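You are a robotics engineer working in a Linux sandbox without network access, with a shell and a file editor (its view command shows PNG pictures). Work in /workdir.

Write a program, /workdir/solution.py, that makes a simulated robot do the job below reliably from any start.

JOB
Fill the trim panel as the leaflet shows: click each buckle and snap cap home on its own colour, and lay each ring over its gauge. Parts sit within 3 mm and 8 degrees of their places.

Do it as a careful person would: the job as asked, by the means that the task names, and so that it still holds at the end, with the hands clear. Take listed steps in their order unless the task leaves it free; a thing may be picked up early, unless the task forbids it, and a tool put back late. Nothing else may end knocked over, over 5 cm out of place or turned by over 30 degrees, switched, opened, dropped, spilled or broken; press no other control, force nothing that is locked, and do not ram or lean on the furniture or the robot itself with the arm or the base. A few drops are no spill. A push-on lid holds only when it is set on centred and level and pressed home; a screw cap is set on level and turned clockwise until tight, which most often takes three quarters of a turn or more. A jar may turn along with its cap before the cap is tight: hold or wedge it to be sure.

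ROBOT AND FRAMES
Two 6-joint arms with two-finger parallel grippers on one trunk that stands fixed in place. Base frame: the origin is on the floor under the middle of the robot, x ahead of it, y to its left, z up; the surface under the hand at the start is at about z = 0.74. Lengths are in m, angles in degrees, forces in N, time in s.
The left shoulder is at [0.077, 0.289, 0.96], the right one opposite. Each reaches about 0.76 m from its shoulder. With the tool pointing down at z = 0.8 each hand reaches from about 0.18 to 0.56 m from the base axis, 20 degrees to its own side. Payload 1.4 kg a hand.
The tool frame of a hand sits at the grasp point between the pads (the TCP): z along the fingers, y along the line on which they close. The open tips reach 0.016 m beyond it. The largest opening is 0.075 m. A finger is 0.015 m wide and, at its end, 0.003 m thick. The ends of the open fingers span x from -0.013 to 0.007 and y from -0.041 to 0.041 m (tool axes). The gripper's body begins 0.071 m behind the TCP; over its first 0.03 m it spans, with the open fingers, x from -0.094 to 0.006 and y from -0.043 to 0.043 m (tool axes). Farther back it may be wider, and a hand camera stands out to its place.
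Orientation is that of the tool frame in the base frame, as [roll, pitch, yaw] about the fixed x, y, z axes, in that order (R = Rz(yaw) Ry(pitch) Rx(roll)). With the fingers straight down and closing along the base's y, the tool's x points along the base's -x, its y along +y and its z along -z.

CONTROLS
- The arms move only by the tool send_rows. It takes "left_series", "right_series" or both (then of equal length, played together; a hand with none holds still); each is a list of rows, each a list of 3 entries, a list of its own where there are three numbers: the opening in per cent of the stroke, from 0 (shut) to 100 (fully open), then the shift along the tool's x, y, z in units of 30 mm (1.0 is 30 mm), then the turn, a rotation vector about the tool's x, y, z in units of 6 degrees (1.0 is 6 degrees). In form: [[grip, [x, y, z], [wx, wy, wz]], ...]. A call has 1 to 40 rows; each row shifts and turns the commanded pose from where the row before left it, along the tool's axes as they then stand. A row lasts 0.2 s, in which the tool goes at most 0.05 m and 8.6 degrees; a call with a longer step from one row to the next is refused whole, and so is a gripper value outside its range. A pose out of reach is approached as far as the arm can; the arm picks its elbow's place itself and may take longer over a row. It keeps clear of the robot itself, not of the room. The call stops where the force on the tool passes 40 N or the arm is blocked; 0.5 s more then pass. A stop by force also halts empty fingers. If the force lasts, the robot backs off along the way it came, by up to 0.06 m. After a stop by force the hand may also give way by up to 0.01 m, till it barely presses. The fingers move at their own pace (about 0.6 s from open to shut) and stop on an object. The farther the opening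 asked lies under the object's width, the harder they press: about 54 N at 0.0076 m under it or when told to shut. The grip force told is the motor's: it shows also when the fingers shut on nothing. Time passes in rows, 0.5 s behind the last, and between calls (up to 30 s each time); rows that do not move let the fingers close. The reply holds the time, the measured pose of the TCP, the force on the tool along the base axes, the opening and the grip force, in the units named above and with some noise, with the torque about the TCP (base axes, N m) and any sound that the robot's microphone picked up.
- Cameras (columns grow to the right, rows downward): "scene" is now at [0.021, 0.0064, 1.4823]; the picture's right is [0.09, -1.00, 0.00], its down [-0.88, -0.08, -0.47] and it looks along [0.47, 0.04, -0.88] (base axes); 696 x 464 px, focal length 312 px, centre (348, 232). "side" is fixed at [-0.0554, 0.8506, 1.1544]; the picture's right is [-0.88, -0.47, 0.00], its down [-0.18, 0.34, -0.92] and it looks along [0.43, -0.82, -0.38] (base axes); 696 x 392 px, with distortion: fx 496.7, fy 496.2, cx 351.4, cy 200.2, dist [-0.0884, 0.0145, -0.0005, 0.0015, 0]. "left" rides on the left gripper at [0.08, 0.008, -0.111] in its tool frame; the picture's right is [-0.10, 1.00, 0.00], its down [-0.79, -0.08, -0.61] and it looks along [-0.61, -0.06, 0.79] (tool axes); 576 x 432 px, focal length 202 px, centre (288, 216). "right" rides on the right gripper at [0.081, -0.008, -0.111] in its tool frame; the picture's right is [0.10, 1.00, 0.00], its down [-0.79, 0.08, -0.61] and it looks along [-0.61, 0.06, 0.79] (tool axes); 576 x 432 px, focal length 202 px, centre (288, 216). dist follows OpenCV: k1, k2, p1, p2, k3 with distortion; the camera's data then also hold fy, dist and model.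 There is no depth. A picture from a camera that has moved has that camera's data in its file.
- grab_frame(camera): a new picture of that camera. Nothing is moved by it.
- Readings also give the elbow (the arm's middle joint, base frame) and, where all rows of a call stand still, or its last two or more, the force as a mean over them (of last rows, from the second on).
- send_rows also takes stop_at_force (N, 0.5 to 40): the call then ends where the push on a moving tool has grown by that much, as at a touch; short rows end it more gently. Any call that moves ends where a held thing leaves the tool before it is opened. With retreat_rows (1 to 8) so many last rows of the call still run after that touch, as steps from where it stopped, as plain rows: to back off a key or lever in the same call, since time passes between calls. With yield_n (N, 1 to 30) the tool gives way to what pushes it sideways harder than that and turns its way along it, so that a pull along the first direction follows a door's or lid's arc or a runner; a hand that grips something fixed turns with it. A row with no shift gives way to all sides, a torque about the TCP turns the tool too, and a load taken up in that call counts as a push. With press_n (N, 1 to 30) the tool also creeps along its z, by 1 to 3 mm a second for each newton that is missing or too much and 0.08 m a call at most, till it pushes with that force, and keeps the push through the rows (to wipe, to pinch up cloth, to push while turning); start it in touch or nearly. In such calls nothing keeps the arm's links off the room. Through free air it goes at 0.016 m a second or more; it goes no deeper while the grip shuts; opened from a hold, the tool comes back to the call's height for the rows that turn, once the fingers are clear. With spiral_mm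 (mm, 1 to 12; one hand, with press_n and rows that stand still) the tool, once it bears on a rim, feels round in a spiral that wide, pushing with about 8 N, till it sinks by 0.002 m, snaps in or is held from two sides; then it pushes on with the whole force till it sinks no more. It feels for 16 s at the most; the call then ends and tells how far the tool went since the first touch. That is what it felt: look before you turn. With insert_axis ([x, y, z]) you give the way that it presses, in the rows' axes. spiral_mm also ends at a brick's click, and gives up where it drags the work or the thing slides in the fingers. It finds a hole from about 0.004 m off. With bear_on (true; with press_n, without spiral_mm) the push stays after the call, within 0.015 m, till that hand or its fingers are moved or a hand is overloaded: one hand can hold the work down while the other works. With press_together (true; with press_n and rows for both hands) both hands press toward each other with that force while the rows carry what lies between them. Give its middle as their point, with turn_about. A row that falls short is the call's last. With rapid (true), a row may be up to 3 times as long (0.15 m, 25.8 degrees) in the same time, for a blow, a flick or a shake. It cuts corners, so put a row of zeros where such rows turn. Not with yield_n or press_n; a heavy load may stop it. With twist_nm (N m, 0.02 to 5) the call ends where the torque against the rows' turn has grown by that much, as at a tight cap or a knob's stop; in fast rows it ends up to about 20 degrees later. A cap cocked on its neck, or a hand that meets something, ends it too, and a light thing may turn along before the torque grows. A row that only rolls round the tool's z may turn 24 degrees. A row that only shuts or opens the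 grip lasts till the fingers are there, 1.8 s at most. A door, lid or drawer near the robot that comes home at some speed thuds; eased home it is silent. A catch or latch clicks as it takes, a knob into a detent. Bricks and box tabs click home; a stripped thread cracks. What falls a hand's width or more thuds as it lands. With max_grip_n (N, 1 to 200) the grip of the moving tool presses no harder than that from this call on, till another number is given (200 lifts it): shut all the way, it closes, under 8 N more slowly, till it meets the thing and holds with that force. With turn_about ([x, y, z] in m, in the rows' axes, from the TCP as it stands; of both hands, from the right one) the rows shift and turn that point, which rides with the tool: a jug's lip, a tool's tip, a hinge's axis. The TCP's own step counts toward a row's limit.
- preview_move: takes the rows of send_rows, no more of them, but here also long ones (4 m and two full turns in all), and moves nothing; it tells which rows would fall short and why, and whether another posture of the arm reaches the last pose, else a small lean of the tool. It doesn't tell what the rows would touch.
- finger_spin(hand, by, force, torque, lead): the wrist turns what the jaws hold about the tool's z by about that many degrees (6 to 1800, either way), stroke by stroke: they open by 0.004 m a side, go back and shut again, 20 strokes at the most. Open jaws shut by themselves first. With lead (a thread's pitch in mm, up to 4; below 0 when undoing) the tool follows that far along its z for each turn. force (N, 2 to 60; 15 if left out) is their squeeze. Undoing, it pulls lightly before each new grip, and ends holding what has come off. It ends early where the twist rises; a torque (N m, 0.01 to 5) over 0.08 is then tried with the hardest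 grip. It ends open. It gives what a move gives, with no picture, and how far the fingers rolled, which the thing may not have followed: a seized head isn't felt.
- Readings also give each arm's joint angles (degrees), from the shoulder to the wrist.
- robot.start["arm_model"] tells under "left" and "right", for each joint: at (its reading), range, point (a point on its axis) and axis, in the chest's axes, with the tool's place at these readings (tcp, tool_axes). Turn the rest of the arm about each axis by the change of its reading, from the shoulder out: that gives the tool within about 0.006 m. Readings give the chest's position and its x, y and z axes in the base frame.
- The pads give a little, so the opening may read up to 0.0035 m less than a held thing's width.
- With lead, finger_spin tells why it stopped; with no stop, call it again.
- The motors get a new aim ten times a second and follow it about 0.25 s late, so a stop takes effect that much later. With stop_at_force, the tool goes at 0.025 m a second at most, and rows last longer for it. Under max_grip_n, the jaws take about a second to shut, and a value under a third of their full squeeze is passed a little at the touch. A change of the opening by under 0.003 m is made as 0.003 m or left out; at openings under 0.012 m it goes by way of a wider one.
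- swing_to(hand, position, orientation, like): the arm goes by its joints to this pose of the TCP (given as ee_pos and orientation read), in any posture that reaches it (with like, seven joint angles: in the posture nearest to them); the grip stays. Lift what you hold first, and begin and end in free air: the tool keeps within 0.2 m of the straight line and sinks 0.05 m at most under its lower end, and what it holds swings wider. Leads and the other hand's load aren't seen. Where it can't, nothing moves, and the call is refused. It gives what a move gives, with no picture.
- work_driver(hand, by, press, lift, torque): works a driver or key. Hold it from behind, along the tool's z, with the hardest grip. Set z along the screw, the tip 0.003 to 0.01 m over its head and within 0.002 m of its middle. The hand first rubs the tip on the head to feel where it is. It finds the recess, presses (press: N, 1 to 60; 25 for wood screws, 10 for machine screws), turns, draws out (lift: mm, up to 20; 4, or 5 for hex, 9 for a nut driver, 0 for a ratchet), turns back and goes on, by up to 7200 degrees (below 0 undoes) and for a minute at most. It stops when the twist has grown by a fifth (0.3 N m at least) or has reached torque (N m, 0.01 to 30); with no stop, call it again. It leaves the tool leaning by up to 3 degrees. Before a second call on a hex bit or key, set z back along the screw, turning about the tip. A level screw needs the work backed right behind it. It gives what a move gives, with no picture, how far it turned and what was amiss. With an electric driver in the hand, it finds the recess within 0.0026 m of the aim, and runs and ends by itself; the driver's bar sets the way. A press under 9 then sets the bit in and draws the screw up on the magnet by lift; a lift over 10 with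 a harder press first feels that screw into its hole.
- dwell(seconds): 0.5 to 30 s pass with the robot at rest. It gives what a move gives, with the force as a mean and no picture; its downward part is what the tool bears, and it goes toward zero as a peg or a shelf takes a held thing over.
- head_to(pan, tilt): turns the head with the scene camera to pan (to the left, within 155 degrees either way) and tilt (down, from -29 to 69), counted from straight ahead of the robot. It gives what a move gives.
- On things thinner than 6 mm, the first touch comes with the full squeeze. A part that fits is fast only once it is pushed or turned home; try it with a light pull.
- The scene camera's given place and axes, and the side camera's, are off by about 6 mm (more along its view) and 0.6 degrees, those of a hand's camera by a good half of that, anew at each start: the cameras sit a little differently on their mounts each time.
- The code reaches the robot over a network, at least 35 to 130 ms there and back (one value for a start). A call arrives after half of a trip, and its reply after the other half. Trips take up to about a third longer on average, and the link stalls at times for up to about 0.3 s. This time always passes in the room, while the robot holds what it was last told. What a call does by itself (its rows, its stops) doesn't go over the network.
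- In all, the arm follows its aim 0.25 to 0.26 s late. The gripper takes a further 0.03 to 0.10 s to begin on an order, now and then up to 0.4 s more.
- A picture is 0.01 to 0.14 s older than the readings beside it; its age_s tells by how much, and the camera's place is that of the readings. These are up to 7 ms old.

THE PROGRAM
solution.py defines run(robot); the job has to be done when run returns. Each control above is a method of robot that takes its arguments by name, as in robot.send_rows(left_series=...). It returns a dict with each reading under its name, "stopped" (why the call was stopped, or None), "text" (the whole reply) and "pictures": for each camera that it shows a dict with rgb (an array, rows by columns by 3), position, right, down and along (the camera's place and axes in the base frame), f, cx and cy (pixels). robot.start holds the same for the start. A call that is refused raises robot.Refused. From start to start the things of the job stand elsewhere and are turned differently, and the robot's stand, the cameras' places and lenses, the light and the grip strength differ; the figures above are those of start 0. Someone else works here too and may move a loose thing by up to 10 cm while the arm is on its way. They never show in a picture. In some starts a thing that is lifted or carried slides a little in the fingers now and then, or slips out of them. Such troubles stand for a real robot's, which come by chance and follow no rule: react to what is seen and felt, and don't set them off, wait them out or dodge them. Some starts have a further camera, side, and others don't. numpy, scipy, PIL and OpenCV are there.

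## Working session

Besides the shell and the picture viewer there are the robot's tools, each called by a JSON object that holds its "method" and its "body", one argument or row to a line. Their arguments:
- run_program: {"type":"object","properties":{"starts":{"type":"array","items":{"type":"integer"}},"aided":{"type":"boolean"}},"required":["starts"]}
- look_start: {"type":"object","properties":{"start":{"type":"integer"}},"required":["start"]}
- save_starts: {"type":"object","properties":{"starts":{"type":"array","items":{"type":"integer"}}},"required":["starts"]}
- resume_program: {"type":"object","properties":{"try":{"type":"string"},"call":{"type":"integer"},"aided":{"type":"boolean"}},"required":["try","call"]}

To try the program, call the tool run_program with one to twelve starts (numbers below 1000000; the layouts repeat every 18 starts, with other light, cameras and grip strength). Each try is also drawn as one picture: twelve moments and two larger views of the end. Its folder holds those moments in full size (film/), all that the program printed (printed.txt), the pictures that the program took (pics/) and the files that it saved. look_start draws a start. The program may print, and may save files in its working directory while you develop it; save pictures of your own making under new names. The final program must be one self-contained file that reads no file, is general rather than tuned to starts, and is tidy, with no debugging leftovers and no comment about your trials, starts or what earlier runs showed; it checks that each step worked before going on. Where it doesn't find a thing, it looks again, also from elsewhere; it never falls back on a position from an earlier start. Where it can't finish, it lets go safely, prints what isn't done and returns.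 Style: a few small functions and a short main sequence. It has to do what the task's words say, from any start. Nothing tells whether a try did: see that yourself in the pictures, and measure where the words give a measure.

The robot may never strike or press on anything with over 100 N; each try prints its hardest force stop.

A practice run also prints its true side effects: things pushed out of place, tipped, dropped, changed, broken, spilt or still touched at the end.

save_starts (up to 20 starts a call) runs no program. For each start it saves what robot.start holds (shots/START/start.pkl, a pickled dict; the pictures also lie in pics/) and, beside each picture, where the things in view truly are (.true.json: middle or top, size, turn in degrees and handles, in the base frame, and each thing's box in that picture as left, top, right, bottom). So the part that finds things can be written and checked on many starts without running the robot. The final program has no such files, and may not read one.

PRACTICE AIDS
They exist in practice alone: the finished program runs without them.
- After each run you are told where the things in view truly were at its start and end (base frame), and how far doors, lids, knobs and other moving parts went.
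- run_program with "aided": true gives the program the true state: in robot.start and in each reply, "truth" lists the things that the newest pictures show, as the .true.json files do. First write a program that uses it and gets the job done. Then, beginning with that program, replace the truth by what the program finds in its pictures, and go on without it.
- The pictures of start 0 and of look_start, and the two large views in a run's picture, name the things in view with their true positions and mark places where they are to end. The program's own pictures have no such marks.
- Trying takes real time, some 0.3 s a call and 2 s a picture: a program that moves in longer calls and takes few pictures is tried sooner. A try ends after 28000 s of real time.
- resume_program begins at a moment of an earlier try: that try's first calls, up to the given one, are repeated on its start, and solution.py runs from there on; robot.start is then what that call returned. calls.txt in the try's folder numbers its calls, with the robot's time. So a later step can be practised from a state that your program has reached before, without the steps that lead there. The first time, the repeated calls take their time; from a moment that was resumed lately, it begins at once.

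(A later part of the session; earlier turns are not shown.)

{"method": "run_program", "body": {
  "starts": [1,8,13],
  "aided": true
}}

```text
start 1: the program ran to its end; ended at 3475 s after 2197 calls; force stops 0; side effects: none; picture: runs/027_start1/film.png
truly, at the start (base frame, m): round ring middle [0.561, -0.463, 0.757], turned -81.0 degrees; d-shaped ring middle [0.465, -0.389, 0.757], turned -81.0 degrees; square ring middle [0.629, -0.363, 0.757], turned -81.0 degrees; triangle ring middle [0.483, -0.475, 0.757], turned -81.0 degrees; oval ring middle [0.547, -0.376, 0.757], turned -81.0 degrees; buckle tongue middle [0.497, 0.284, 0.746], turned -79.0 degrees; buckle tongue middle [0.41, 0.157, 0.746], turned -104.0 degrees; buckle tongue middle [0.689, 0.185, 0.746], turned -113.0 degrees; buckle tongue middle [0.69, 0.27, 0.746], turned -117.0 degrees; buckle tongue middle [0.405, 0.27, 0.746], turned -57.0 degrees; buckle tongue middle [0.492, 0.161, 0.746], turned -70.0 degrees; snap cap middle [0.37, 0.017, 0.745], turned 36.0 degrees; snap cap middle [0.468, 0.414, 0.745], turned 123.0 degrees; snap cap middle [0.381, -0.548, 0.745], turned -143.0 degrees; snap cap middle [0.334, 0.236, 0.745], turned 174.0 degrees; snap cap middle [0.703, -0.005, 0.745], turned -117.0 degrees
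truly, at the end (base frame, m): round ring middle [0.622, 0.06, 0.751], turned -3.0 degrees; d-shaped ring middle [0.627, -0.017, 0.754], turned -89.0 degrees; square ring middle [0.622, -0.101, 0.751], turned -90.0 degrees; triangle ring middle [0.618, -0.18, 0.755], turned 29.0 degrees; oval ring middle [0.621, -0.26, 0.751], turned -91.0 degrees; buckle tongue middle [0.462, 0.065, 0.754], turned -90.0 degrees; buckle tongue middle [0.462, -0.001, 0.754], turned -90.0 degrees; buckle tongue middle [0.462, -0.067, 0.754], turned -90.0 degrees; buckle tongue middle [0.462, -0.133, 0.754], turned -90.0 degrees; buckle tongue middle [0.462, -0.199, 0.754], turned -90.0 degrees; buckle tongue middle [0.462, -0.265, 0.754], turned -90.0 degrees; snap cap middle [0.563, 0.065, 0.756], turned 49.0 degrees; snap cap middle [0.563, -0.001, 0.756], turned 78.0 degrees; snap cap middle [0.563, -0.067, 0.756], turned -69.0 degrees; snap cap middle [0.563, -0.133, 0.756], turned 129.0 degrees; snap cap middle [0.563, -0.199, 0.756], turned -131.0 degrees
45/73
    lined True w 42.6 slip [ 0.2  0.2 -0.2  1.1 -1.1 -0.6] aim [ 0.1 -0.4  0.   0.3 -1.2  0.2] 299:88/91 300:90/89 T[613, -21, 758] y-88.0 t1
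    laid False
    off [ 0.3 -0.3  3.1  0.3 -1.2  0.2] tip 5.7
    lined True w 42.4 slip [ 1.1 -0.7 -0.4  0.4 -2.   2.4] aim [ 0.1  0.   0.   1.6 -1.8  0.3] 301:85/93 302:90/86 303:90/87 304:88/90 T[613, -19, 760] y-90.0 t2
    laid False
    off [ 0.3  0.2  3.   1.7 -1.9  0.3] tip 6.3
    lined True w 42.4 slip [ 0.5  0.7 -0.4  0.3 -0.7 -0.2] aim [-0.2 -0.7 -0.  -0.1 -0.5  0.1] 305:88/85 306:88/86 307:91/88 308:88/84 309:90/78 T[613, -18, 764] y-92.0 t1
    laid True
    off [ 9.9  1.  -1.5  0.1 -1.9 -0.2] tip 2.2
    home False [10.3  2.5  0.5  4.4  7.9  0. ] 310:83/68 T[627, -17, 754] y-89.0 t12
== D ring call 2081
    locate False [ 278. -310.   -8.   90.] 311:16/48,40,40 22/22/21 16/16/15
== D ring call 2089
    locate False [ 278. -164.   -8.  -90.] 312:43/75,51,30 20/20/19 17/16/15
== D ring call 2097
    locate False [86. 84.  0.  0.] 313:94/69,28,31,65 21/19/18 28/24/20
== D ring call 2105
    locate False [  88.  -96.    0. -120.] 314:94/76,72 19/19/19 22/18
== D ring call 2113
    locate False [  88.  -96.    0. -120.]  22/18 19/19/19
== D ring call 2115
    locate False [ 278. -314.   -8.  -90.] 315:16/38,59,44,51 23/22/20 21/18/17
== D ring call 2123
    locate False [86. 84.  0.  0.] 316:90/25,68,35,34 22/21/21 30/27/22
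== triangle ring call 2131
    locate False [-184.  -612.     6.5   90. ] 317:0/24,24,19,23 33/32/31 30/30/27
== triangle ring call 2139
    locate False [ -16.  -612.     6.5   90. ] 318:0/18,40,20,19 32/32/30 27/27/26
== triangle ring call 2147
    locate False [  82.  -376.     6.5   40. ] 319:20/42,36,40,34 31/31/30 30/25/24
== triangle ring call 2155
    locate False [ 226. -324.   -8.   70.] 320:14/32,44,46,38 30/30/30 30/30/29
== triangle ring call 2163
    locate False [ 226. -324.   -8.   70.]  30/30/29 32/32/30
== triangle ring call 2165
    locate False [-178.  -614.     6.5   90. ] 321:0/23,23,26,22 33/32/32 29/29/28
== triangle ring call 2173
    locate False [ -80.  -614.     6.5   90. ] 322:0/23,31,26,23 33/33/33 27/27/27
== triangle ring call 2181
    locate False [ -62.  -614.     6.5   90. ] 323:0/20,23,24,19 33/33/32 27/27/27
== triangle ring call 2189
    locate False [ -82. -362.   -8.  100.] 324:83/22,31,51,46 31/31/31 31/30/28
== triangle ring call 2197
    locate False [ -82. -362.   -8.  100.]  31/30/28 31/31/31
Not done: round ring, D ring, triangle ring

start 8: the program ran to its end; ended at 4147 s after 2652 calls; force stops 0; side effects: none; picture: runs/027_start8/film.png
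truly, at the start (base frame, m): round ring middle [0.598, -0.441, 0.757], turned -103.0 degrees; d-shaped ring middle [0.538, -0.336, 0.757], turned -103.0 degrees; square ring middle [0.699, -0.375, 0.757], turned -103.0 degrees; triangle ring middle [0.522, -0.423, 0.757], turned -103.0 degrees; oval ring middle [0.619, -0.356, 0.757], turned -103.0 degrees; buckle tongue middle [0.548, 0.334, 0.746], turned -75.0 degrees; buckle tongue middle [0.435, 0.211, 0.746], turned -92.0 degrees; buckle tongue middle [0.747, 0.212, 0.746], turned -110.0 degrees; buckle tongue middle [0.655, 0.278, 0.746], turned -83.0 degrees; buckle tongue middle [0.447, 0.352, 0.746], turned -70.0 degrees; buckle tongue middle [0.565, 0.244, 0.746], turned -92.0 degrees; snap cap middle [0.409, -0.093, 0.745], turned -91.0 degrees; snap cap middle [0.423, -0.146, 0.745], turned -140.0 degrees; snap cap middle [0.423, -0.226, 0.745], turned -70.0 degrees; snap cap middle [0.445, 0.102, 0.745], turned 164.0 degrees; snap cap middle [0.404, 0.106, 0.745], turned 89.0 degrees
truly, at the end (base frame, m): round ring middle [0.673, 0.11, 0.751], turned -30.0 degrees; d-shaped ring middle [0.208, -0.09, 0.049], turned 151.0 degrees; square ring middle [0.672, -0.05, 0.751], turned -90.0 degrees; triangle ring middle [0.67, -0.134, 0.755], turned -90.0 degrees; oval ring middle [0.672, -0.21, 0.751], turned -92.0 degrees; buckle tongue middle [0.512, 0.115, 0.754], turned -90.0 degrees; buckle tongue middle [0.512, 0.049, 0.754], turned -90.0 degrees; buckle tongue middle [0.512, -0.017, 0.754], turned -90.0 degrees; buckle tongue middle [0.429, 0.19, 0.746], turned -102.0 degrees; buckle tongue middle [0.512, -0.149, 0.754], turned -90.0 degrees; buckle tongue middle [0.512, -0.215, 0.754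], turned -90.0 degrees; snap cap middle [0.613, 0.115, 0.756], turned -60.0 degrees; snap cap middle [0.613, 0.049, 0.756], turned -125.0 degrees; snap cap middle [0.613, -0.017, 0.756], turned -54.0 degrees; snap cap middle [0.613, -0.083, 0.756], turned 134.0 degrees; snap cap middle [0.613, -0.149, 0.756], turned 58.0 degrees
:86/67 356:86/68 357:88/63
    lined True w 45.6 slip [-3.4  0.  -0.7  0.2 -7.4  0. ] aim [ 0.2  0.2 -0.  -0.3 -8.5 -0.3] 358:87/80 359:89/72 360:84/76 T[672, 110, 760] y-30.0 t8
    laid False
    off [ 1.7  1.   3.  -0.3 -8.9 -0.2] tip 3.0
    lined True w 45.4 slip [ 0.7 -0.3 -1.   0.3  1.3  0. ] aim [ 4.2 -1.1 -0.   0.3 -2.4 -0.2] 361:85/71 362:82/72 363:88/78 364:80/79 365:90/77 T[671, 110, 752] y-30.0 t2
    laid True
    off [ 4.5 -0.5 -0.7  0.3 -2.5 -0.1] tip -0.1
    home False [ 3.2 -1.3  0.1 -0.5 -0.4  0.9] 366:86/73 T[673, 110, 751] y-30.0 t0
== D ring call 2518
    locate False [  84.  -94.    0. -120.] 367:94/71,78 18/16 17/16
== D ring call 2526
    locate False [ 58. -80.   0. 110.] 368:92/71 16/15 16
== D ring call 2534
    locate False [-120.  -160.     6.5   80. ] 369:61/ 17/15/15 
== D ring call 2542
    locate False [-54. 128.   0. -90.] 370:96/30,55 15/15 16/15
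== D ring call 2550
    locate False [-54. 128.   0. -90.]  16/15 15
== D ring call 2552
    locate False [  84.  -94.    0. -120.] 371:93/72,73 17/16 16/16
== D ring call 2560
    locate False [-54. 128.   0. -90.] 372:94/56 16/15 16
== D ring call 2568
    locate False [ 58. -84.   0. 120.] 373:94/72,23 15/15 17/15
== D ring call 2576
    locate False [ 62.  78.   0. 120.] 374:88/46,24,60 15/15 19/17/16
== D ring call 2584
    locate False [ 62.  78.   0. 120.]  19/17/16 
== triangle ring call 2586
    locate False [-198.  -610.     6.5   90. ] 375:0/25,22,21,22 33/31/30 33/32/30
== triangle ring call 2594
    locate False [ -88.  -610.     6.5   90. ] 376:0/20,26,38,18 31/31/30 30/28/28
== triangle ring call 2602
    locate False [-204.   610.     6.5    0. ] 377:0/23,22,21,32 32/31/29 33/32/29
== triangle ring call 2610
    locate False [ 250.  -218.     6.5   80. ] 378:89/63,67,65,47 31/30/28 28/28/26
== triangle ring call 2618
    locate False [ 250.  -218.     6.5   80. ]  28/28/26 32/31/30
== triangle ring call 2620
    locate False [-198.  -612.     6.5   90. ] 379:0/22,23,20,22 36/34/30 32/31/30
== triangle ring call 2628
    locate False [ -84.  -614.     6.5   90. ] 380:0/20,36,34,18 33/33/29 29/28/28
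== triangle ring call 2636
    locate False [ -42.  -614.     6.5   90. ] 381:0/28,21,20,36 33/33/30 29/28/27
== triangle ring call 2644
    locate False [ -58.  -612.     6.5   90. ] 382:0/31,19,30,18 31/30/30 29/28/27
== triangle ring call 2652
    locate False [ -58.  -612.     6.5   90. ]  29/28/27 30/30/30
Not done: green buckle, round ring, D ring, triangle ring

start 13: the program ran to its end; ended at 3307 s after 1807 calls; force stops 0; side effects: none; picture: runs/027_start13/film.png
truly, at the start (base frame, m): round ring middle [0.641, -0.458, 0.757], turned -91.0 degrees; d-shaped ring middle [0.56, -0.368, 0.757], turned -91.0 degrees; square ring middle [0.725, -0.371, 0.757], turned -91.0 degrees; triangle ring middle [0.562, -0.456, 0.757], turned -91.0 degrees; oval ring middle [0.642, -0.37, 0.757], turned -91.0 degrees; buckle tongue middle [0.546, 0.346, 0.746], turned -101.0 degrees; buckle tongue middle [0.448, 0.246, 0.746], turned -100.0 degrees; buckle tongue middle [0.724, 0.191, 0.746], turned -100.0 degrees; buckle tongue middle [0.627, 0.361, 0.746], turned -85.0 degrees; buckle tongue middle [0.431, 0.352, 0.746], turned -87.0 degrees; buckle tongue middle [0.612, 0.234, 0.746], turned -100.0 degrees; snap cap middle [0.455, -0.344, 0.745], turned 48.0 degrees; snap cap middle [0.397, -0.103, 0.745], turned 92.0 degrees; snap cap middle [0.758, -0.124, 0.745], turned -60.0 degrees; snap cap middle [0.545, -0.29, 0.745], turned 156.0 degrees; snap cap middle [0.435, -0.24, 0.745], turned 73.0 degrees
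truly, at the end (base frame, m): round ring middle [0.671, 0.11, 0.751], turned -15.0 degrees; d-shaped ring middle [0.421, -0.191, 0.743], turned -120.0 degrees; square ring middle [0.672, -0.05, 0.751], turned -94.0 degrees; triangle ring middle [0.673, -0.136, 0.755], turned -87.0 degrees; oval ring middle [0.672, -0.211, 0.751], turned -88.0 degrees; buckle tongue middle [0.512, 0.115, 0.754], turned -90.0 degrees; buckle tongue middle [0.512, 0.049, 0.754], turned -90.0 degrees; buckle tongue middle [0.512, -0.017, 0.754], turned -90.0 degrees; buckle tongue middle [0.627, 0.361, 0.746], turned -85.0 degrees; buckle tongue middle [0.512, -0.149, 0.754], turned -90.0 degrees; buckle tongue middle [0.512, -0.215, 0.754], turned -90.0 degrees; snap cap middle [0.613, 0.115, 0.756], turned 123.0 degrees; snap cap middle [0.613, 0.049, 0.756], turned 110.0 degrees; snap cap middle [0.613, -0.017, 0.756], turned -44.0 degrees; snap cap middle [0.613, -0.083, 0.756], turned 172.0 degrees; snap cap middle [0.613, -0.149, 0.756], turned 73.0 degrees
98 75/72/25 79/64/28
    plan left cost 22 tilt 46 final
    pick False w 61.9/46.7  254:46/63 255:41/61 256:41/57
== D ring call 1635
    locate True [-170.3 -138.6   -8.1  -29. ] 257:33/96,84,38,34,97 75/72/25 79/64/29
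    plan left cost 22 tilt 46 final
    pick False w 61.9/46.7  258:39/57
== D ring call 1649
    locate True [-170.1 -138.9   -8.1  -29.9] 259:32/94,89,38,39,94 72/72/24 78/63/26
    plan left cost 22 tilt 46 final
    pick False w 61.9/46.7  260:43/55
== D ring call 1663
    locate True [-170.2 -137.9   -8.1  -29.3] 261:32/94,93,38,38,94 72/72/24 79/64/28
    plan left cost 22 tilt 46 final
    pick False w 61.9/46.7  262:39/61 263:37/57
== D ring call 1680
    locate True [-170.1 -138.6   -8.1  -29.3] 264:35/94,90,39,36,94 73/72/25 79/66/29
    plan left cost 22 tilt 46 final
    pick False w 61.9/46.7  265:39/57
== D ring call 1694
    locate True [-169.8 -139.7   -8.1  -30. ] 266:32/96,81,36,35,96 73/72/25 77/64/26
    plan left cost 22 tilt 46 final
    pick False w 61.9/46.7  267:45/57
== D ring call 1708
    locate True [-169.9 -138.9   -8.1  -29.8] 268:35/96,88,39,35,97 73/72/23 77/64/28
    plan left cost 22 tilt 46 final
    pick False w 61.9/46.7  269:44/60 270:43/52
== D ring call 1727
    locate True [-170.5 -137.9   -8.1  -29.3] 271:32/98,89,39,38,98 74/73/23 77/64/28
    plan left cost 22 tilt 46 final
    pick False w 61.9/46.7  272:45/51
== triangle ring call 1741
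    locate False [-198.  -614.     6.5   90. ] 273:0/22,31,23,22 37/32/29 30/30/30
== triangle ring call 1749
    locate False [ -46.  -614.     6.5   90. ] 274:0/18,17,18,14 33/32/30 27/27/27
== triangle ring call 1757
    locate False [ -10.  -614.     6.5   90. ] 275:0/15,18,15,17 30/29/29 26/26/26
== triangle ring call 1765
    locate False [   6.  -614.     6.5   90. ] 276:0/15,18,19,20 30/29/29 27/27/27
== triangle ring call 1773
    locate False [   6.  -614.     6.5   90. ]  27/27/27 32/32/30
== triangle ring call 1775
    locate False [-198.  -614.     6.5   90. ] 277:0/22,26,25,22 35/33/30 31/31/30
== triangle ring call 1783
    locate False [ -78.  -614.     6.5   90. ] 278:0/17,18,18,17 33/33/30 27/27/26
== triangle ring call 1791
    locate False [ -42.  -614.     6.5   90. ] 279:0/18,19,17,14 33/32/29 28/27/27
== triangle ring call 1799
    locate False [ 274. -168.   -8.   50.] 280:95/48,46,22,42 29/28/28 29/28/27
== triangle ring call 1807
    locate False [ 274. -168.   -8.   50.]  29/28/27 28/28/28
Not done: green buckle, D ring, triangle ring
```

```bash
cd /workdir && ls && wc -l src/*.py xl.py && nproc && ls runs | tail -20
```

```text
T0.pkl
T1.pkl
ba.py
ba2.py
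ba3.py
cams.pkl
d1.py
d2.py
d3.py
e1.py
e2.py
e3.py
e4.py
fing.py
k1.py
kc.py
kc2.py
kc3.py
kin.py
ks.py
lib0.py
mk.sh
old
pics
pl.py
pm.py
pm2.py
pm3.py
prof.py
reach.py
rect.py
runs
sc.py
sc2.py
sc3.py
shots
solution.py
src
start0
t.py
t1.py
t2.py
v
vis0.py
vl.py
vm.py
vp.py
x1.py
x10.py
x2.py
x3.py
x4.py
x5.py
x6.py
x7.py
x8.py
x9.py
xf.py
xl.py
xlib.py
z.py
  105 src/a_kin.py
  190 src/b_models.py
  214 src/c_vision.py
  243 src/d_hand.py
  114 src/e_cell.py
  205 src/f_skills.py
   85 xl.py
 1156 total
2
014_start29
014_start5
014_start8
014_start9
015_start0
016_start0
017_start0
018_start0
018_start1
019_start0
020_start0
021_start0
022_start0
023_start0
024_start0
025_start0
026_start0
027_start1
027_start13
027_start8
```

```bash
cd /workdir && cat src/a_kin.py src/b_models.py
```

```text
from collections import namedtuple

import cv2
import numpy as np
from numpy.linalg import inv, norm, solve

# ---------------------------------------------------------------- geometry

def shift(x=0.0, y=0.0, z=0.0):
    T = np.eye(4)
    T[:3, 3] = x, y, z
    return T


def spin(x=0.0, y=0.0, z=0.0):
    """Turn given as a rotation vector."""
    T = np.eye(4)
    T[:3, :3] = cv2.Rodrigues(np.radians([x, y, z], dtype=float))[0]
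    return T


def twist(v):
    return shift(*v[:3]) @ spin(*v[3:])


def untwist(T):
    R = T[:3, :3]
    axis = np.array([R[2, 1] - R[1, 2], R[0, 2] - R[2, 0], R[1, 0] - R[0, 1]]) / 2
    angle = np.degrees(np.arctan2(norm(axis), (np.trace(R) - 1) / 2))
    return np.r_[T[:3, 3], axis * angle / max(norm(axis), 1e-12)]


def apply(T, points):
    return np.asarray(points) @ T[:3, :3].T + T[:3, 3]


def between(A, B, share):
    """The pose at this share of the straight way from A to B."""
    return A @ twist(share * untwist(inv(A) @ B))


def derivative(function, x, step=1e-3):
    """How the pose function(x) twists, in its own axes, with each entry of x."""
    back = inv(function(x))
    return np.array([untwist(back @ function(x + step * e)) / step for e in np.eye(len(x))]).T


def heading(T):
    return np.degrees(np.arctan2(T[1, 0], T[0, 0]))


def level(T, z):
    """The pose laid flat at the height z."""
    return shift(*T[:2, 3], z) @ spin(z=heading(T))


def facing(yaw=0.0, tilt=0.0):
    """Tool axes with the fingers down, turned by yaw and leaning forward by tilt."""
    return spin(z=yaw) @ spin(y=180 - tilt)


# ---------------------------------------------------------------- arms

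UPPER_ARM, FOREARM, WRIST, PALM, ASIDE = 264.0, 252.24, 74.0, 166.3, 44.0
ARM_BASE = {"left": (60, 300, 960), "right": (60, -300, 960)}


def forward(q):
    """Pose of the TCP, seen from the arm's base, at the joint angles q."""
    T = spin(z=q[0]) @ shift(x=20) @ spin(y=q[1]) @ shift(z=UPPER_ARM) @ spin(y=q[2]) @ shift(z=FOREARM)
    return T @ spin(y=q[3]) @ shift(z=WRIST) @ spin(x=q[4]) @ spin(z=q[5]) @ shift(ASIDE, 0, PALM)


def backward(T):
    """Joint angles for one or many poses of the TCP; the elbow's is negative where the pose is too far."""
    X, Y, Z = np.moveaxis(T[..., :3, :], (-2, -1), (0, 1))
    x, y, z = (row[3] - ASIDE * row[0] - PALM * row[2] for row in (X, Y, Z))
    yaw = np.arctan2(y, x)
    ahead, across = X * np.cos(yaw) + Y * np.sin(yaw), Y * np.cos(yaw) - X * np.sin(yaw)
    pitch = np.arctan2(ahead[2], Z[2]) % (2 * np.pi)
    out, up = np.hypot(x, y) - 20 - WRIST * np.sin(pitch), z - WRIST * np.cos(pitch)
    c = (out ** 2 + up ** 2 - UPPER_ARM ** 2 - FOREARM ** 2) / (2 * UPPER_ARM * FOREARM)
    elbow = np.arccos(np.clip(c, -1, 1)) - np.arccosh(np.maximum(c, 1))
    shoulder = np.arctan2(out, up) - np.arctan2(FOREARM * np.sin(elbow), UPPER_ARM + FOREARM * np.cos(elbow))
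    side, roll = -np.arcsin(np.clip(across[2], -1, 1)), np.arctan2(across[0], across[1])
    return np.degrees([yaw, shoulder, elbow, pitch - shoulder - elbow, side, roll])


def read_pose(reply, side):
    roll, pitch, yaw = reply[side + "_orientation"]
    place = 1000 * np.array(reply[side + "_ee_pos"]) - ARM_BASE[side]
    return shift(*place) @ spin(z=yaw) @ spin(y=pitch) @ spin(x=roll)


def rows_along(poses, grip):
    """Rows of send_rows that lead through the poses, none of them too long."""
    rows = []
    for A, B in zip(poses, poses[1:]):
        way = untwist(inv(A) @ B)
        count = int(max(norm(way[:3]) / 48, norm(way[3:]) / 8.3)) + 1
        for i in range(count):
            step = untwist(inv(between(A, B, i / count)) @ between(A, B, (i + 1) / count))
            rows.append([grip, (step[:3] / 30).tolist(), (step[3:] / 6).tolist()])
    return rows

# ---------------------------------------------------------------- what things look like

PAINT = {name: np.array(rgb, np.float32) for name, rgb in dict(
    table=(100, 127, 108), panel=(180, 170, 152), tray=(130, 124, 122), strip=(100, 98, 100), orange=(200, 115, 70),
    blue=(52, 70, 130), red=(160, 48, 48), white=(200, 198, 185), green=(52, 118, 64), black=(55, 53, 52),
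    yellow=(190, 160, 50), gold=(185, 155, 75), silver=(195, 192, 185), dark=(0, 0, 0)).items()}
SHADES = dict(table=(0.55, 0.75, 1), panel=(0.8, 1), tray=(0.85, 1.1), orange=(1,), white=(0.9, 1.15), black=(0.5, 1.1),
              **dict.fromkeys(("blue", "red", "green", "yellow"), (0.4, 0.7, 1, 1.3)))
SHEEN = dict(blue=55, red=65, green=45, yellow=50, black=35)
LOOKS = [(name, PAINT[name] * shade) for name, shades in SHADES.items() for shade in shades]
LOOKS += [(name, PAINT[name] + sheen) for name, sheen in SHEEN.items()]
TABLE_Z, RAIL_Z = -8.0, 6.5
SOCKETS = {c: (-81.5, 66.0 * (2.5 - i)) for i, c in enumerate("blue red white green black yellow".split())}
STUDS = {c: (18.4, 66.1 * (2.5 - i)) for i, c in enumerate("yellow green red black blue white".split())}
GAUGES = {s: (77.5, 80.1 * (2 - i)) for i, s in enumerate("round D square triangle oval".split())}


def arc(radius, start=0, end=360, x=0.0, y=0.0):
    angles = np.radians(np.linspace(start, end, 37))
    return np.c_[x + radius * np.cos(angles), y + radius * np.sin(angles)]


def box(x0, x1, y0, y1):
    return np.array([(x0, y0), (x1, y0), (x1, y1), (x0, y1), (x0, y0)], float)


def rounded(corners, radius):
    """Closed anticlockwise line at this distance round the corners."""
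    cloud = np.concatenate([arc(radius) + corner for corner in corners]).astype(np.float32)
    hull = cv2.convexHull(cloud)[:, 0].astype(float)
    return np.vstack([hull, hull[:1]])


def trace(line, spacing):
    """Evenly spaced points of a line, and its direction at each."""
    line = np.asarray(line, float)
    steps = np.diff(line, axis=0)
    run = np.r_[0, np.cumsum(norm(steps, axis=1))]
    count = max(1, round(run[-1] / spacing))
    at = (np.arange(count) + 0.5) * run[-1] / count
    i = np.searchsorted(run, at) - 1
    along = steps[i] / norm(steps[i], axis=1, keepdims=True)
    return line[i] + along * (at - run[i])[:, None], along


def edges(line, spacing, profile, inside, outside):
    """Edge points of a body to the left of a flat line. Of the profile's (outward, height) a picture shows the
    outermost. Gives these places, the edge's direction, its outward normal and the colours on both sides."""
    points, along = (np.pad(a, ((0, 0), (0, 1))) for a in trace(line, spacing))
    outward = np.cross(along, (0, 0, 1))
    profile = np.array(profile, float)[np.arange(8) % len(profile)]
    places = points[:, None] + outward[:, None] * profile[:, :1] + profile[:, 1:] * (0, 0, 1)
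    return places, along, outward, np.tile([PAINT[inside], PAINT[outside]], (len(points), 1, 1))


def joined(models):
    return tuple(np.concatenate(arrays) for arrays in zip(*models))


GAUGE_LINES = {
    "round": arc(16.8),
    "D": np.vstack([(-10.9, -15.8), arc(15.8, -90, 90, -4.5), (-10.9, 15.8), (-10.9, -15.8)]),
    "square": box(-13.5, 13.5, -13.5, 13.5),
    "triangle": np.array([(-11.9, -20.7), (24, 0), (-11.9, 20.7), (-11.9, -20.7)]),
    "oval": rounded([(0, -11.8), (0, 11.8)], 6.9)}


def panel_model():
    parts = [edges(box(-117.1, 117.1, -209.5, 209.5), 14, [(0, 0)], "panel", "table"),
             edges(box(2.4, 34.2, -200, 200), 14, [(0, 0.6), (0, 1.9)], "strip", "panel")]
    for colour, (x, y) in SOCKETS.items():
        for side in ([(x + 2, y - 17.8), (x + 30, y - 17.8)], [(x + 30, y + 17.8), (x + 2, y + 17.8)]):
            parts.append(edges(side, 6, [(0, 0.7), (0, 12)], colour, "panel"))
    for colour, (x, y) in STUDS.items():
        parts.append(edges(arc(13.2, x=x, y=y), 7, [(0, 3)], colour, "strip"))
    for shape, place in GAUGES.items():
        parts.append(edges(GAUGE_LINES[shape] + place, 8, [(0, 0), (0, 5.2), (-1.4, 6.6)], "orange", "panel"))
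    return joined(parts)


def mirrored(*lines):
    return [half for line in lines for half in (np.array(line, float), (np.array(line) * (1, -1))[::-1])]


def tongue_model(colour):
    """A buckle's tongue: the prongs point along x from the front of its body."""
    body, bar = [(0, 1), (0, 11.25)], [(0, 3.2), (0, 8.8)]
    rear, window = [(-25.6, 11), (-25.6, -11)], [[(-8.5, 10), (-8.5, -10)], *mirrored([(-9.5, -13.4), (-20.5, -13.4)])]
    sides = mirrored([(-25.6, -14), (-25.6, -17)], [(-24, -17.8), (-1, -17.8)], [(0, -17), (0, -14.5)], [(0, -8.5), (0, -4)])
    prongs = mirrored([(5, -13.3), (10, -13.3)], [(14.5, -15.5), (22, -13.2)], [(22, -9.9), (8, -9.9)], [(8, -2.2), (19, -2.2)])
    return joined([*(edges(line, 2.5, body, colour, "table") for line in sides),
                   *(edges(line, 2.5, bar, colour, "table") for line in [rear, [(21.9, -1), (21.9, 1)], *prongs]),
                   *(edges(line, 3, bar[1:], colour, "dark") for line in (rear, [(-21.9, -10), (-21.9, 10)])),
                   *(edges(line, 3.5, body[1:], colour, "dark") for line in window)])


def cap_model(colour):
    return edges(arc(9.75), 2.2, [(0, 0.4), (0, 8.7), (-1.2, 9.9)], colour, "table")


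RING_PAINTS = dict(round="silver", D="gold", square="black", triangle="silver", oval="gold")
RING_LINES = {
    "round": arc(20.95),
    "D": rounded([(-9.95, -15.3), (-9.95, 15.3), *(arc(15.3, -90, 90) * (1.12, 1) - (6.9, 0))], 5.35),
    "square": rounded(box(-10.4, 10.4, -10.4, 10.4), 7.0),
    "triangle": rounded([(-9.55, -16.5), (19.1, 0), (-9.55, 16.5)], 6.4),
    "oval": rounded([(0, -12), (0, 12)], 10.9)}


def ring_model(shape):
    """Of a shiny wire, only the bright core shows."""
    paint, line = RING_PAINTS[shape], RING_LINES[shape]
    profile = arc(2.65 if paint == "black" else 1.85, -80, 80, y=2.5)[1::5]
    return joined([edges(side, 3.2, profile, paint, "tray") for side in (line, line[::-1])])


PANEL = panel_model()
TIP = (5, 0, 16.3)
FINGER = np.array([(5.69, 21.27, -45.01), (5.55, 7.44, -11.67), (5.39, 2.82, 14.96),
                   (4.86, 0.4, 16.48), (-7.53, -0.18, 13.75), (-44.65, 1.66, -29.18)])


def finger_lines(width):
    return [(FINGER + (0, width / 2, 0)) * (1, side, 1) for side in (-1, 1)]


def finger_model(width):
    parts = []
    for side, line in zip((-1, 1), finger_lines(width)):
        for piece, outward in ((line[:3], side), (line[3:], -side)):
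            points, along = trace(piece, 4)
            parts.append((points[:, None], along, np.tile((0.0, outward, 0), (len(points), 1)),
                          np.tile([PAINT["dark"], PAINT["tray"]], (len(points), 1, 1))))
    return joined(parts)


def depth_in_panel(x, y):
    """How far inside the outline of the panel and its two tabs a point lies."""
    return np.maximum(np.minimum(117 - abs(x), 210 - abs(y)), np.minimum(12 - abs(x), 233 - abs(y)))


Grasp = namedtuple("Grasp", "tool width awkward")


class Part:
    """A loose part. Its frame lies at its underside; pose is where it was last seen, goal where it belongs.
    It is alike after a turn by period, may rest at the levels and is gripped with the fingertips at the height tip.
    grips are the turns of the fingers, each with their shift forward and how awkward that is."""
    levels, holes, wire = (TABLE_Z, 0.0), [], 0

    def __init__(self, name, paint, model, goal):
        self.name, self.paint, self.model, self.goal = name, paint, model, goal
        self.pose, self.done, self.mirages = None, False, []
        self.radius = norm(self.outline, axis=1).max() + self.wire / 2
        self.hull = np.vstack([np.insert(self.outline * 1.1, 2, z, axis=1) for z in (0, self.height)])
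        self.alike = np.array([spin(z=turn) for turn in range(0, 360, self.period)])
        self.grasps = [self.grasp(*grip, tilt) for grip in self.grips for tilt in range(-8, 51, 2)]

    def grasp(self, turn, forward, awkward, tilt):
        across, T = self.outline @ spin(z=turn)[:2, 1], facing(0, tilt) @ shift(z=-10.5)
        middle = shift(forward, (across.max() + across.min()) / 2, self.tip - apply(T, TIP)[2])
        return Grasp(spin(z=turn) @ middle @ T, np.ptp(across) + self.wire, awkward + ((tilt - 6) / 26) ** 2)


class Tongue(Part):
    period, tip, height, grips, holes = 360, 1.5, 12, [(0, -13, 0), (180, 13, 1)], [box(-13.5, -10, -12.5, 12.5)]
    outline = np.vstack(mirrored([(-28, -17.8), (0, -17.8), (0, -13.5), (12.5, -15), (24, -12.5), (24, -9.5), (0, -9.5),
                                  (0, -2.5), (21, -2.5)]))

    def __init__(self, colour):
        super().__init__(colour + " buckle", colour, tongue_model(colour), shift(*SOCKETS[colour], 0))


class Cap(Part):
    period, tip, height, grips, outline = 15, 1.5, 10, [(0, 0, 0), (0, -3, 2)], arc(9.75)

    def __init__(self, colour):
        super().__init__(colour + " cap", colour, cap_model(colour), shift(*STUDS[colour], 3))


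class Ring(Part):
    levels, tip, height, wire = (RAIL_Z, TABLE_Z, 0.0), -1.5, 5, 5

    def __init__(self, shape):
        self.outline, self.period = RING_LINES[shape], dict(round=15, square=90, triangle=120, oval=180, D=360)[shape]
        self.grips = dict(round=[(0, 0, 0)], square=[(0, 0, 0), (0, -8, 2)], oval=[(0, 0, 0), (90, 0, 0)],
                          triangle=[(0, -9.5, 2), (30, 0, 0), (-30, 0, 0)],
                          D=[(0, -8, 0), (12, -6, 1), (-12, -6, 1), (24, -4, 2), (-24, -4, 2), (180, 8, 0)])[shape]
        super().__init__(shape + " ring", RING_PAINTS[shape], ring_model(shape), shift(*GAUGES[shape], 0))
```

```bash
cd /workdir && cat src/c_vision.py
```

```text
# ---------------------------------------------------------------- seeing

def sample(image, uv, quality=cv2.INTER_CUBIC):
    return cv2.remap(image, uv.astype(np.float32), None, quality, borderMode=cv2.BORDER_REPLICATE)


def camera_pose(picture):
    u, _, v = np.linalg.svd(np.array([picture["right"], picture["down"], picture["along"]]).T)
    T = shift(*1000 * np.array(picture["position"]))
    T[:3, :3] = u @ v
    return T


class View:
    """A picture, balanced on the table's green, with its camera's pose and the pixels that don't count."""

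    def __init__(self, picture, pose):
        image = picture["rgb"].astype(np.float32)
        r, g, b = np.moveaxis(image, -1, 0)
        table = (g > 1.1 * r) & (g > 1.04 * b) & (g > 70) & (b > 0.9 * r)
        self.gain = PAINT["table"] / (np.median(image[table], axis=0) if table.mean() > 0.01 else 1.3 * PAINT["table"])
        self.image = image * self.gain
        self.f, self.centre, self.pose = picture["f"], np.array([picture["cx"], picture["cy"]]) - 0.5, pose
        self.hidden = np.pad(np.zeros(np.subtract(g.shape, 8), np.uint8), 4, constant_values=1)

    def pixels(self, points):
        return self.f * points[..., :2] / np.maximum(points[..., 2:], 5) + self.centre

    def hide(self, points, margin=2):
        """Leave out what lies behind these points of the camera's frame."""
        hull = cv2.convexHull(np.round(self.pixels(points.reshape(-1, 3))).astype(np.int32))
        cv2.fillConvexPoly(self.hidden, hull, 1)
        cv2.polylines(self.hidden, [hull], True, 1, 2 * margin)

    def shows(self, uv):
        return sample(self.hidden, uv, cv2.INTER_NEAREST) == 0


def silhouette(view, model, T):
    """For a model at T before the camera: its edge points, their pixels, and the outward normals in the picture."""
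    places, along, outward, _ = model
    seen = apply(T, places)
    across = np.cross(seen[:, 0], along @ T[:3, :3].T)
    across *= np.where((across * (outward @ T[:3, :3].T)).sum(1) > 0, 1, -1)[:, None]
    points = places[np.arange(len(seen)), np.einsum("nkj,nj->nk", seen, across).argmax(1)]
    return points, view.pixels(apply(T, points)), across[:, :2] / norm(across[:, :2], axis=1, keepdims=True)


def contrast(view, model):
    """For each edge, the mix of colours that rises from its outside to its inside. Shade on the table is left out."""
    inside, outside = np.minimum(model[3], 255 * view.gain).transpose(1, 0, 2)
    green = PAINT["table"] / norm(PAINT["table"])
    on_table = (model[3][:, 1] == PAINT["table"]).all(1, keepdims=True)
    step = inside - outside - on_table * np.outer((inside - outside) @ green, green)
    size = norm(step, axis=1, keepdims=True) + 1
    return step / size * np.clip(35 / size, 1, 2.5)


def rise(change, colour_step):
    """How strongly a change of colour speaks for an edge; a change of another kind than expected counts less."""
    return np.maximum((change * colour_step).sum(-1), 0.3 * norm(change, axis=-1))


def find_edges(view, uv, normal, colour_step, span):
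    """How far along its normal each edge shows, within span pixels, and how much to trust it."""
    reach = np.arange(-span - 0.5, span + 0.51, 0.25)
    line = uv[:, None] + normal[:, None] * reach[:, None]
    colours = sum(sample(view.image, line + k * normal[:, None, ::-1] * (-1, 1)) for k in (-1, 0, 1)) / 3
    slope = rise(cv2.GaussianBlur(colours[:, :-4] - colours[:, 4:], (7, 1), 1.3), colour_step[:, None])
    before, peak, after, reach = slope[:, :-2], slope[:, 1:-1], slope[:, 2:], reach[3:-3]
    worth = np.where((peak >= before) & (peak >= after), peak, 0) * np.exp(-0.5 * (reach / span) ** 2)
    best = np.arange(len(uv)), worth.argmax(1)
    offset = reach[best[1]] + 0.125 * (before - after)[best] / np.minimum((before + after - 2 * peak)[best], -1e-3)
    visible = view.shows(line[:, [0, len(reach) // 2, -1]]).all(1)
    return offset, np.clip((worth[best] - 3) / 12, 0, 1) * visible, visible


def hunt(view, model, T, cov):
    """Rough poses: of many drawn round T, a few different ones whose edges show best."""
    soft, draw = cv2.GaussianBlur(view.image, (0, 0), 1.5), np.random.default_rng(0)
    points, _, normal = silhouette(view, model, T)
    step, root, best = contrast(view, model), np.linalg.cholesky(cov + 1e-6 * np.eye(6)), np.zeros((1, 6))
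    for spread, count in ((1.3, 1500), (0.35, 800), (0.12, 400)):
        drawn = np.vstack([best, best[draw.integers(len(best), size=count)] + spread * draw.normal(size=(count, 6))])
        moves = (drawn @ root.T)[:, None]
        uv = view.pixels(apply(T, points + moves[..., :3] + np.cross(np.radians(moves[..., 3:]), points)))
        change = sample(soft, uv - 1.5 * normal, cv2.INTER_LINEAR) - sample(soft, uv + 1.5 * normal, cv2.INTER_LINEAR)
        score = ((np.minimum(rise(change, step), 15) + np.clip((change * step).sum(-1), -5, 5)) * view.shows(uv)).sum(1)
        score, chosen = score - 2 * (drawn ** 2).sum(1), []
        for _ in range(4):
            chosen.append(score.argmax())
            score[abs(uv - uv[chosen[-1]]).mean((1, 2)) < 2] = -1e6
        best = drawn[chosen]
    return [T @ twist(root @ d) for d in best]


def refine(view, model, pose, T, prior):
    """Draw the pose onto the nearest edges, holding it near T with the weight prior."""
    for span in (4, 4, 3, 2.5, 2, 2):
        points, uv, normal = silhouette(view, model, pose)
        offset, trust, visible = find_edges(view, uv, normal, contrast(view, model), span)
        seen = apply(pose, points)
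        depth = np.maximum(seen[:, 2:], 5)
        slope = view.f / depth * np.c_[normal, -(normal * seen[:, :2] / depth).sum(1)] @ pose[:3, :3]
        J, astray, move = np.c_[slope, np.radians(np.cross(points, slope))], untwist(inv(T) @ pose), np.zeros(6)
        for _ in range(4):
            weight = trust / (1 + ((offset - J @ move) / (span / 4)) ** 2) / 0.6 ** 2
            told = J.T @ (J * weight[:, None])
            move = solve(told + prior, J.T @ (weight * offset) - prior @ astray)
        pose = pose @ twist(move)
    agree = (abs(offset - J @ move) < 0.8) & (trust > 0.1)
    share = agree.sum() / max(visible.sum(), 0.25 * len(uv))
    return share - 0.004 * astray @ prior @ astray, (pose, told, share)


def align(view, model, T, cov):
    """Lay a model, expected at T before the camera, on the picture's edges. cov is the doubt about T in its own axes.
    Gives the pose, what the picture tells about it (as inverse covariance) and the share of edges that agree."""
    prior = inv(cov + 1e-6 * np.eye(6))
    fits = [refine(view, model, T, T, prior)]
    if fits[0][0] < 0.85:
        fits += [refine(view, model, pose, T, prior) for pose in hunt(view, model, T, cov)]
    return max(fits, key=lambda fit: fit[0])[1]


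class Map:
    """A view laid flat on a level plane, with the rows along x and the columns along y."""

    def __init__(self, view, region, z, step):
        self.step, white = step, 255 * view.gain
        self.x, self.y = np.meshgrid(np.arange(*region[:2], step), np.arange(*region[2:], step), indexing="ij")
        uv = view.pixels(apply(inv(view.pose), np.dstack([self.x, self.y, np.full(self.x.shape, z)])))
        self.shown, self.image = view.shows(uv), sample(view.image, uv)
        tones, near = tone(self.image), dict.fromkeys(SHADES, 0)
        for name, colour in LOOKS:
            near[name] += 1 / (((tones - tone(np.minimum(colour, white))[:, None, None]) ** 2).sum(0) + 0.003) ** 2
        total = sum(near.values())
        self.like = {name: (n / total * self.shown).astype(np.float32) for name, n in near.items()}

    def ridges(self, paint):
        """How much thin wires of this paint stand out, from -1 to 1."""
        level = self.image @ np.float32(dict(gold=(0.5, 0.5, -1), silver=(0.3, 0, 0.7), black=(-0.6, -0.3, -0.6))[paint])
        return np.tanh((level - cv2.GaussianBlur(level, (0, 0), 7 / self.step)) / 45) * self.shown

    def stencil(self, lines, yaw, solid=True):
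        """How much of each pixel these shapes cover, and weights for a window round them."""
        size = int((max(norm(line, axis=1).max() for line in lines) + 12) / self.step)
        shape = np.zeros((8 * size + 4, 8 * size + 4), np.uint8)
        corners = [np.round(4 * (line @ spin(z=yaw)[:2, :2].T / self.step + size) + 1.5)[:, ::-1].astype(np.int32)
                   for line in lines]
        cv2.fillPoly(shape, corners, 1) if solid else cv2.polylines(shape, corners, True, 1, int(18 / self.step))
        window = cv2.distanceTransform(1 - shape, cv2.DIST_L2, 3) * self.step / 4 < 11
        shape, window = (cv2.resize(mask.astype(np.float32), None, fx=0.25, fy=0.25, interpolation=cv2.INTER_AREA)
                         for mask in (shape, window))
        return cv2.GaussianBlur(shape, (0, 0), 1.2 / self.step), window / window.sum()

    def peaks(self, scores, yaws, count):
        """The highest of these scores, well apart, each with its level pose."""
        best, found = np.max(scores, axis=0), []
        for _ in range(count):
            at = np.unravel_index(best.argmax(), best.shape)
            yaw = yaws[np.argmax([score[at] for score in scores])]
            found.append((best[at], shift(self.x[at], self.y[at]) @ spin(z=yaw)))
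            best[np.hypot(self.x - self.x[at], self.y - self.y[at]) < 20] = -1
        return found

    def matches(self, part, avoid, on_panel):
        """The places on the panel, or off it, that look most like the part, apart from the places to avoid."""
        allowed = self.shown & ((depth_in_panel(self.x, self.y) > -3) == on_panel)
        for x, y, reach in avoid:
            allowed &= np.hypot(self.x - x, self.y - y) > reach
        ground = self.like["table"] + self.like["tray"] + self.like["panel"] * on_panel + ~self.shown
        solid, yaws = not isinstance(part, Ring), np.arange(0, part.period - 5, 10.0)
        clue = self.like[part.paint] if solid else self.ridges(part.paint)
        setting = np.minimum(cv2.GaussianBlur(ground, (0, 0), 20 / self.step) + 0.5, 1 - 0.3 * on_panel) * allowed
        return self.peaks([correlation(clue, *self.stencil([part.outline, *part.holes], yaw, solid)) * setting for yaw in yaws],
                          yaws, 2)


def correlation(image, shape, window):
    shape = shape - (shape * window).sum()
    spread = cv2.filter2D(image ** 2, -1, window) - cv2.filter2D(image, -1, window) ** 2
    return cv2.filter2D(image, -1, shape * window) / np.sqrt((spread + 0.05) * (shape ** 2 * window).sum())


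def tone(rgb):
    """Colour as two hues and a brightness that counts less, as shade changes it."""
    r, g, b = np.moveaxis(np.log(np.maximum(rgb, 0) + 20), -1, 0)
    return np.stack([r - g, (r + g) / 2 - b, (r + g + b) / 7])


def doubt(*spreads):
    return np.diag(np.square(spreads, dtype=float))


def carried(cov, T):
    """The doubt about a pose A, as the doubt about A @ T."""
    J = derivative(lambda x: twist(x) @ T, np.zeros(6))
    return J @ cov @ J.T


def find_panel(picture):
    """The panel's pose in the robot's frame from a picture of the head camera, or None."""
    view = View(picture, camera_pose(picture))
    flat = Map(view, (200, 900, -500, 500), 754, 2.5)
    gauges, yaws = [GAUGE_LINES[s] + (0, y) for s, (_, y) in GAUGES.items()], np.arange(-40, 41, 2.0)
    scores = [correlation(flat.like["orange"], *flat.stencil(gauges, yaw)) for yaw in yaws]
    row = flat.peaks(scores, yaws, 1)[0][1]
    rough = inv(view.pose) @ row @ shift(-77.5, 0, 740 - TABLE_Z)
    cov = carried(doubt(6, 6, 10, 0.6, 0.6, 0.6), rough) + doubt(3, 3, 1, 0.1, 0.1, 1)
    pose, _, share = align(view, PANEL, rough, cov)
    return view.pose @ pose if share > 0.4 else None
```

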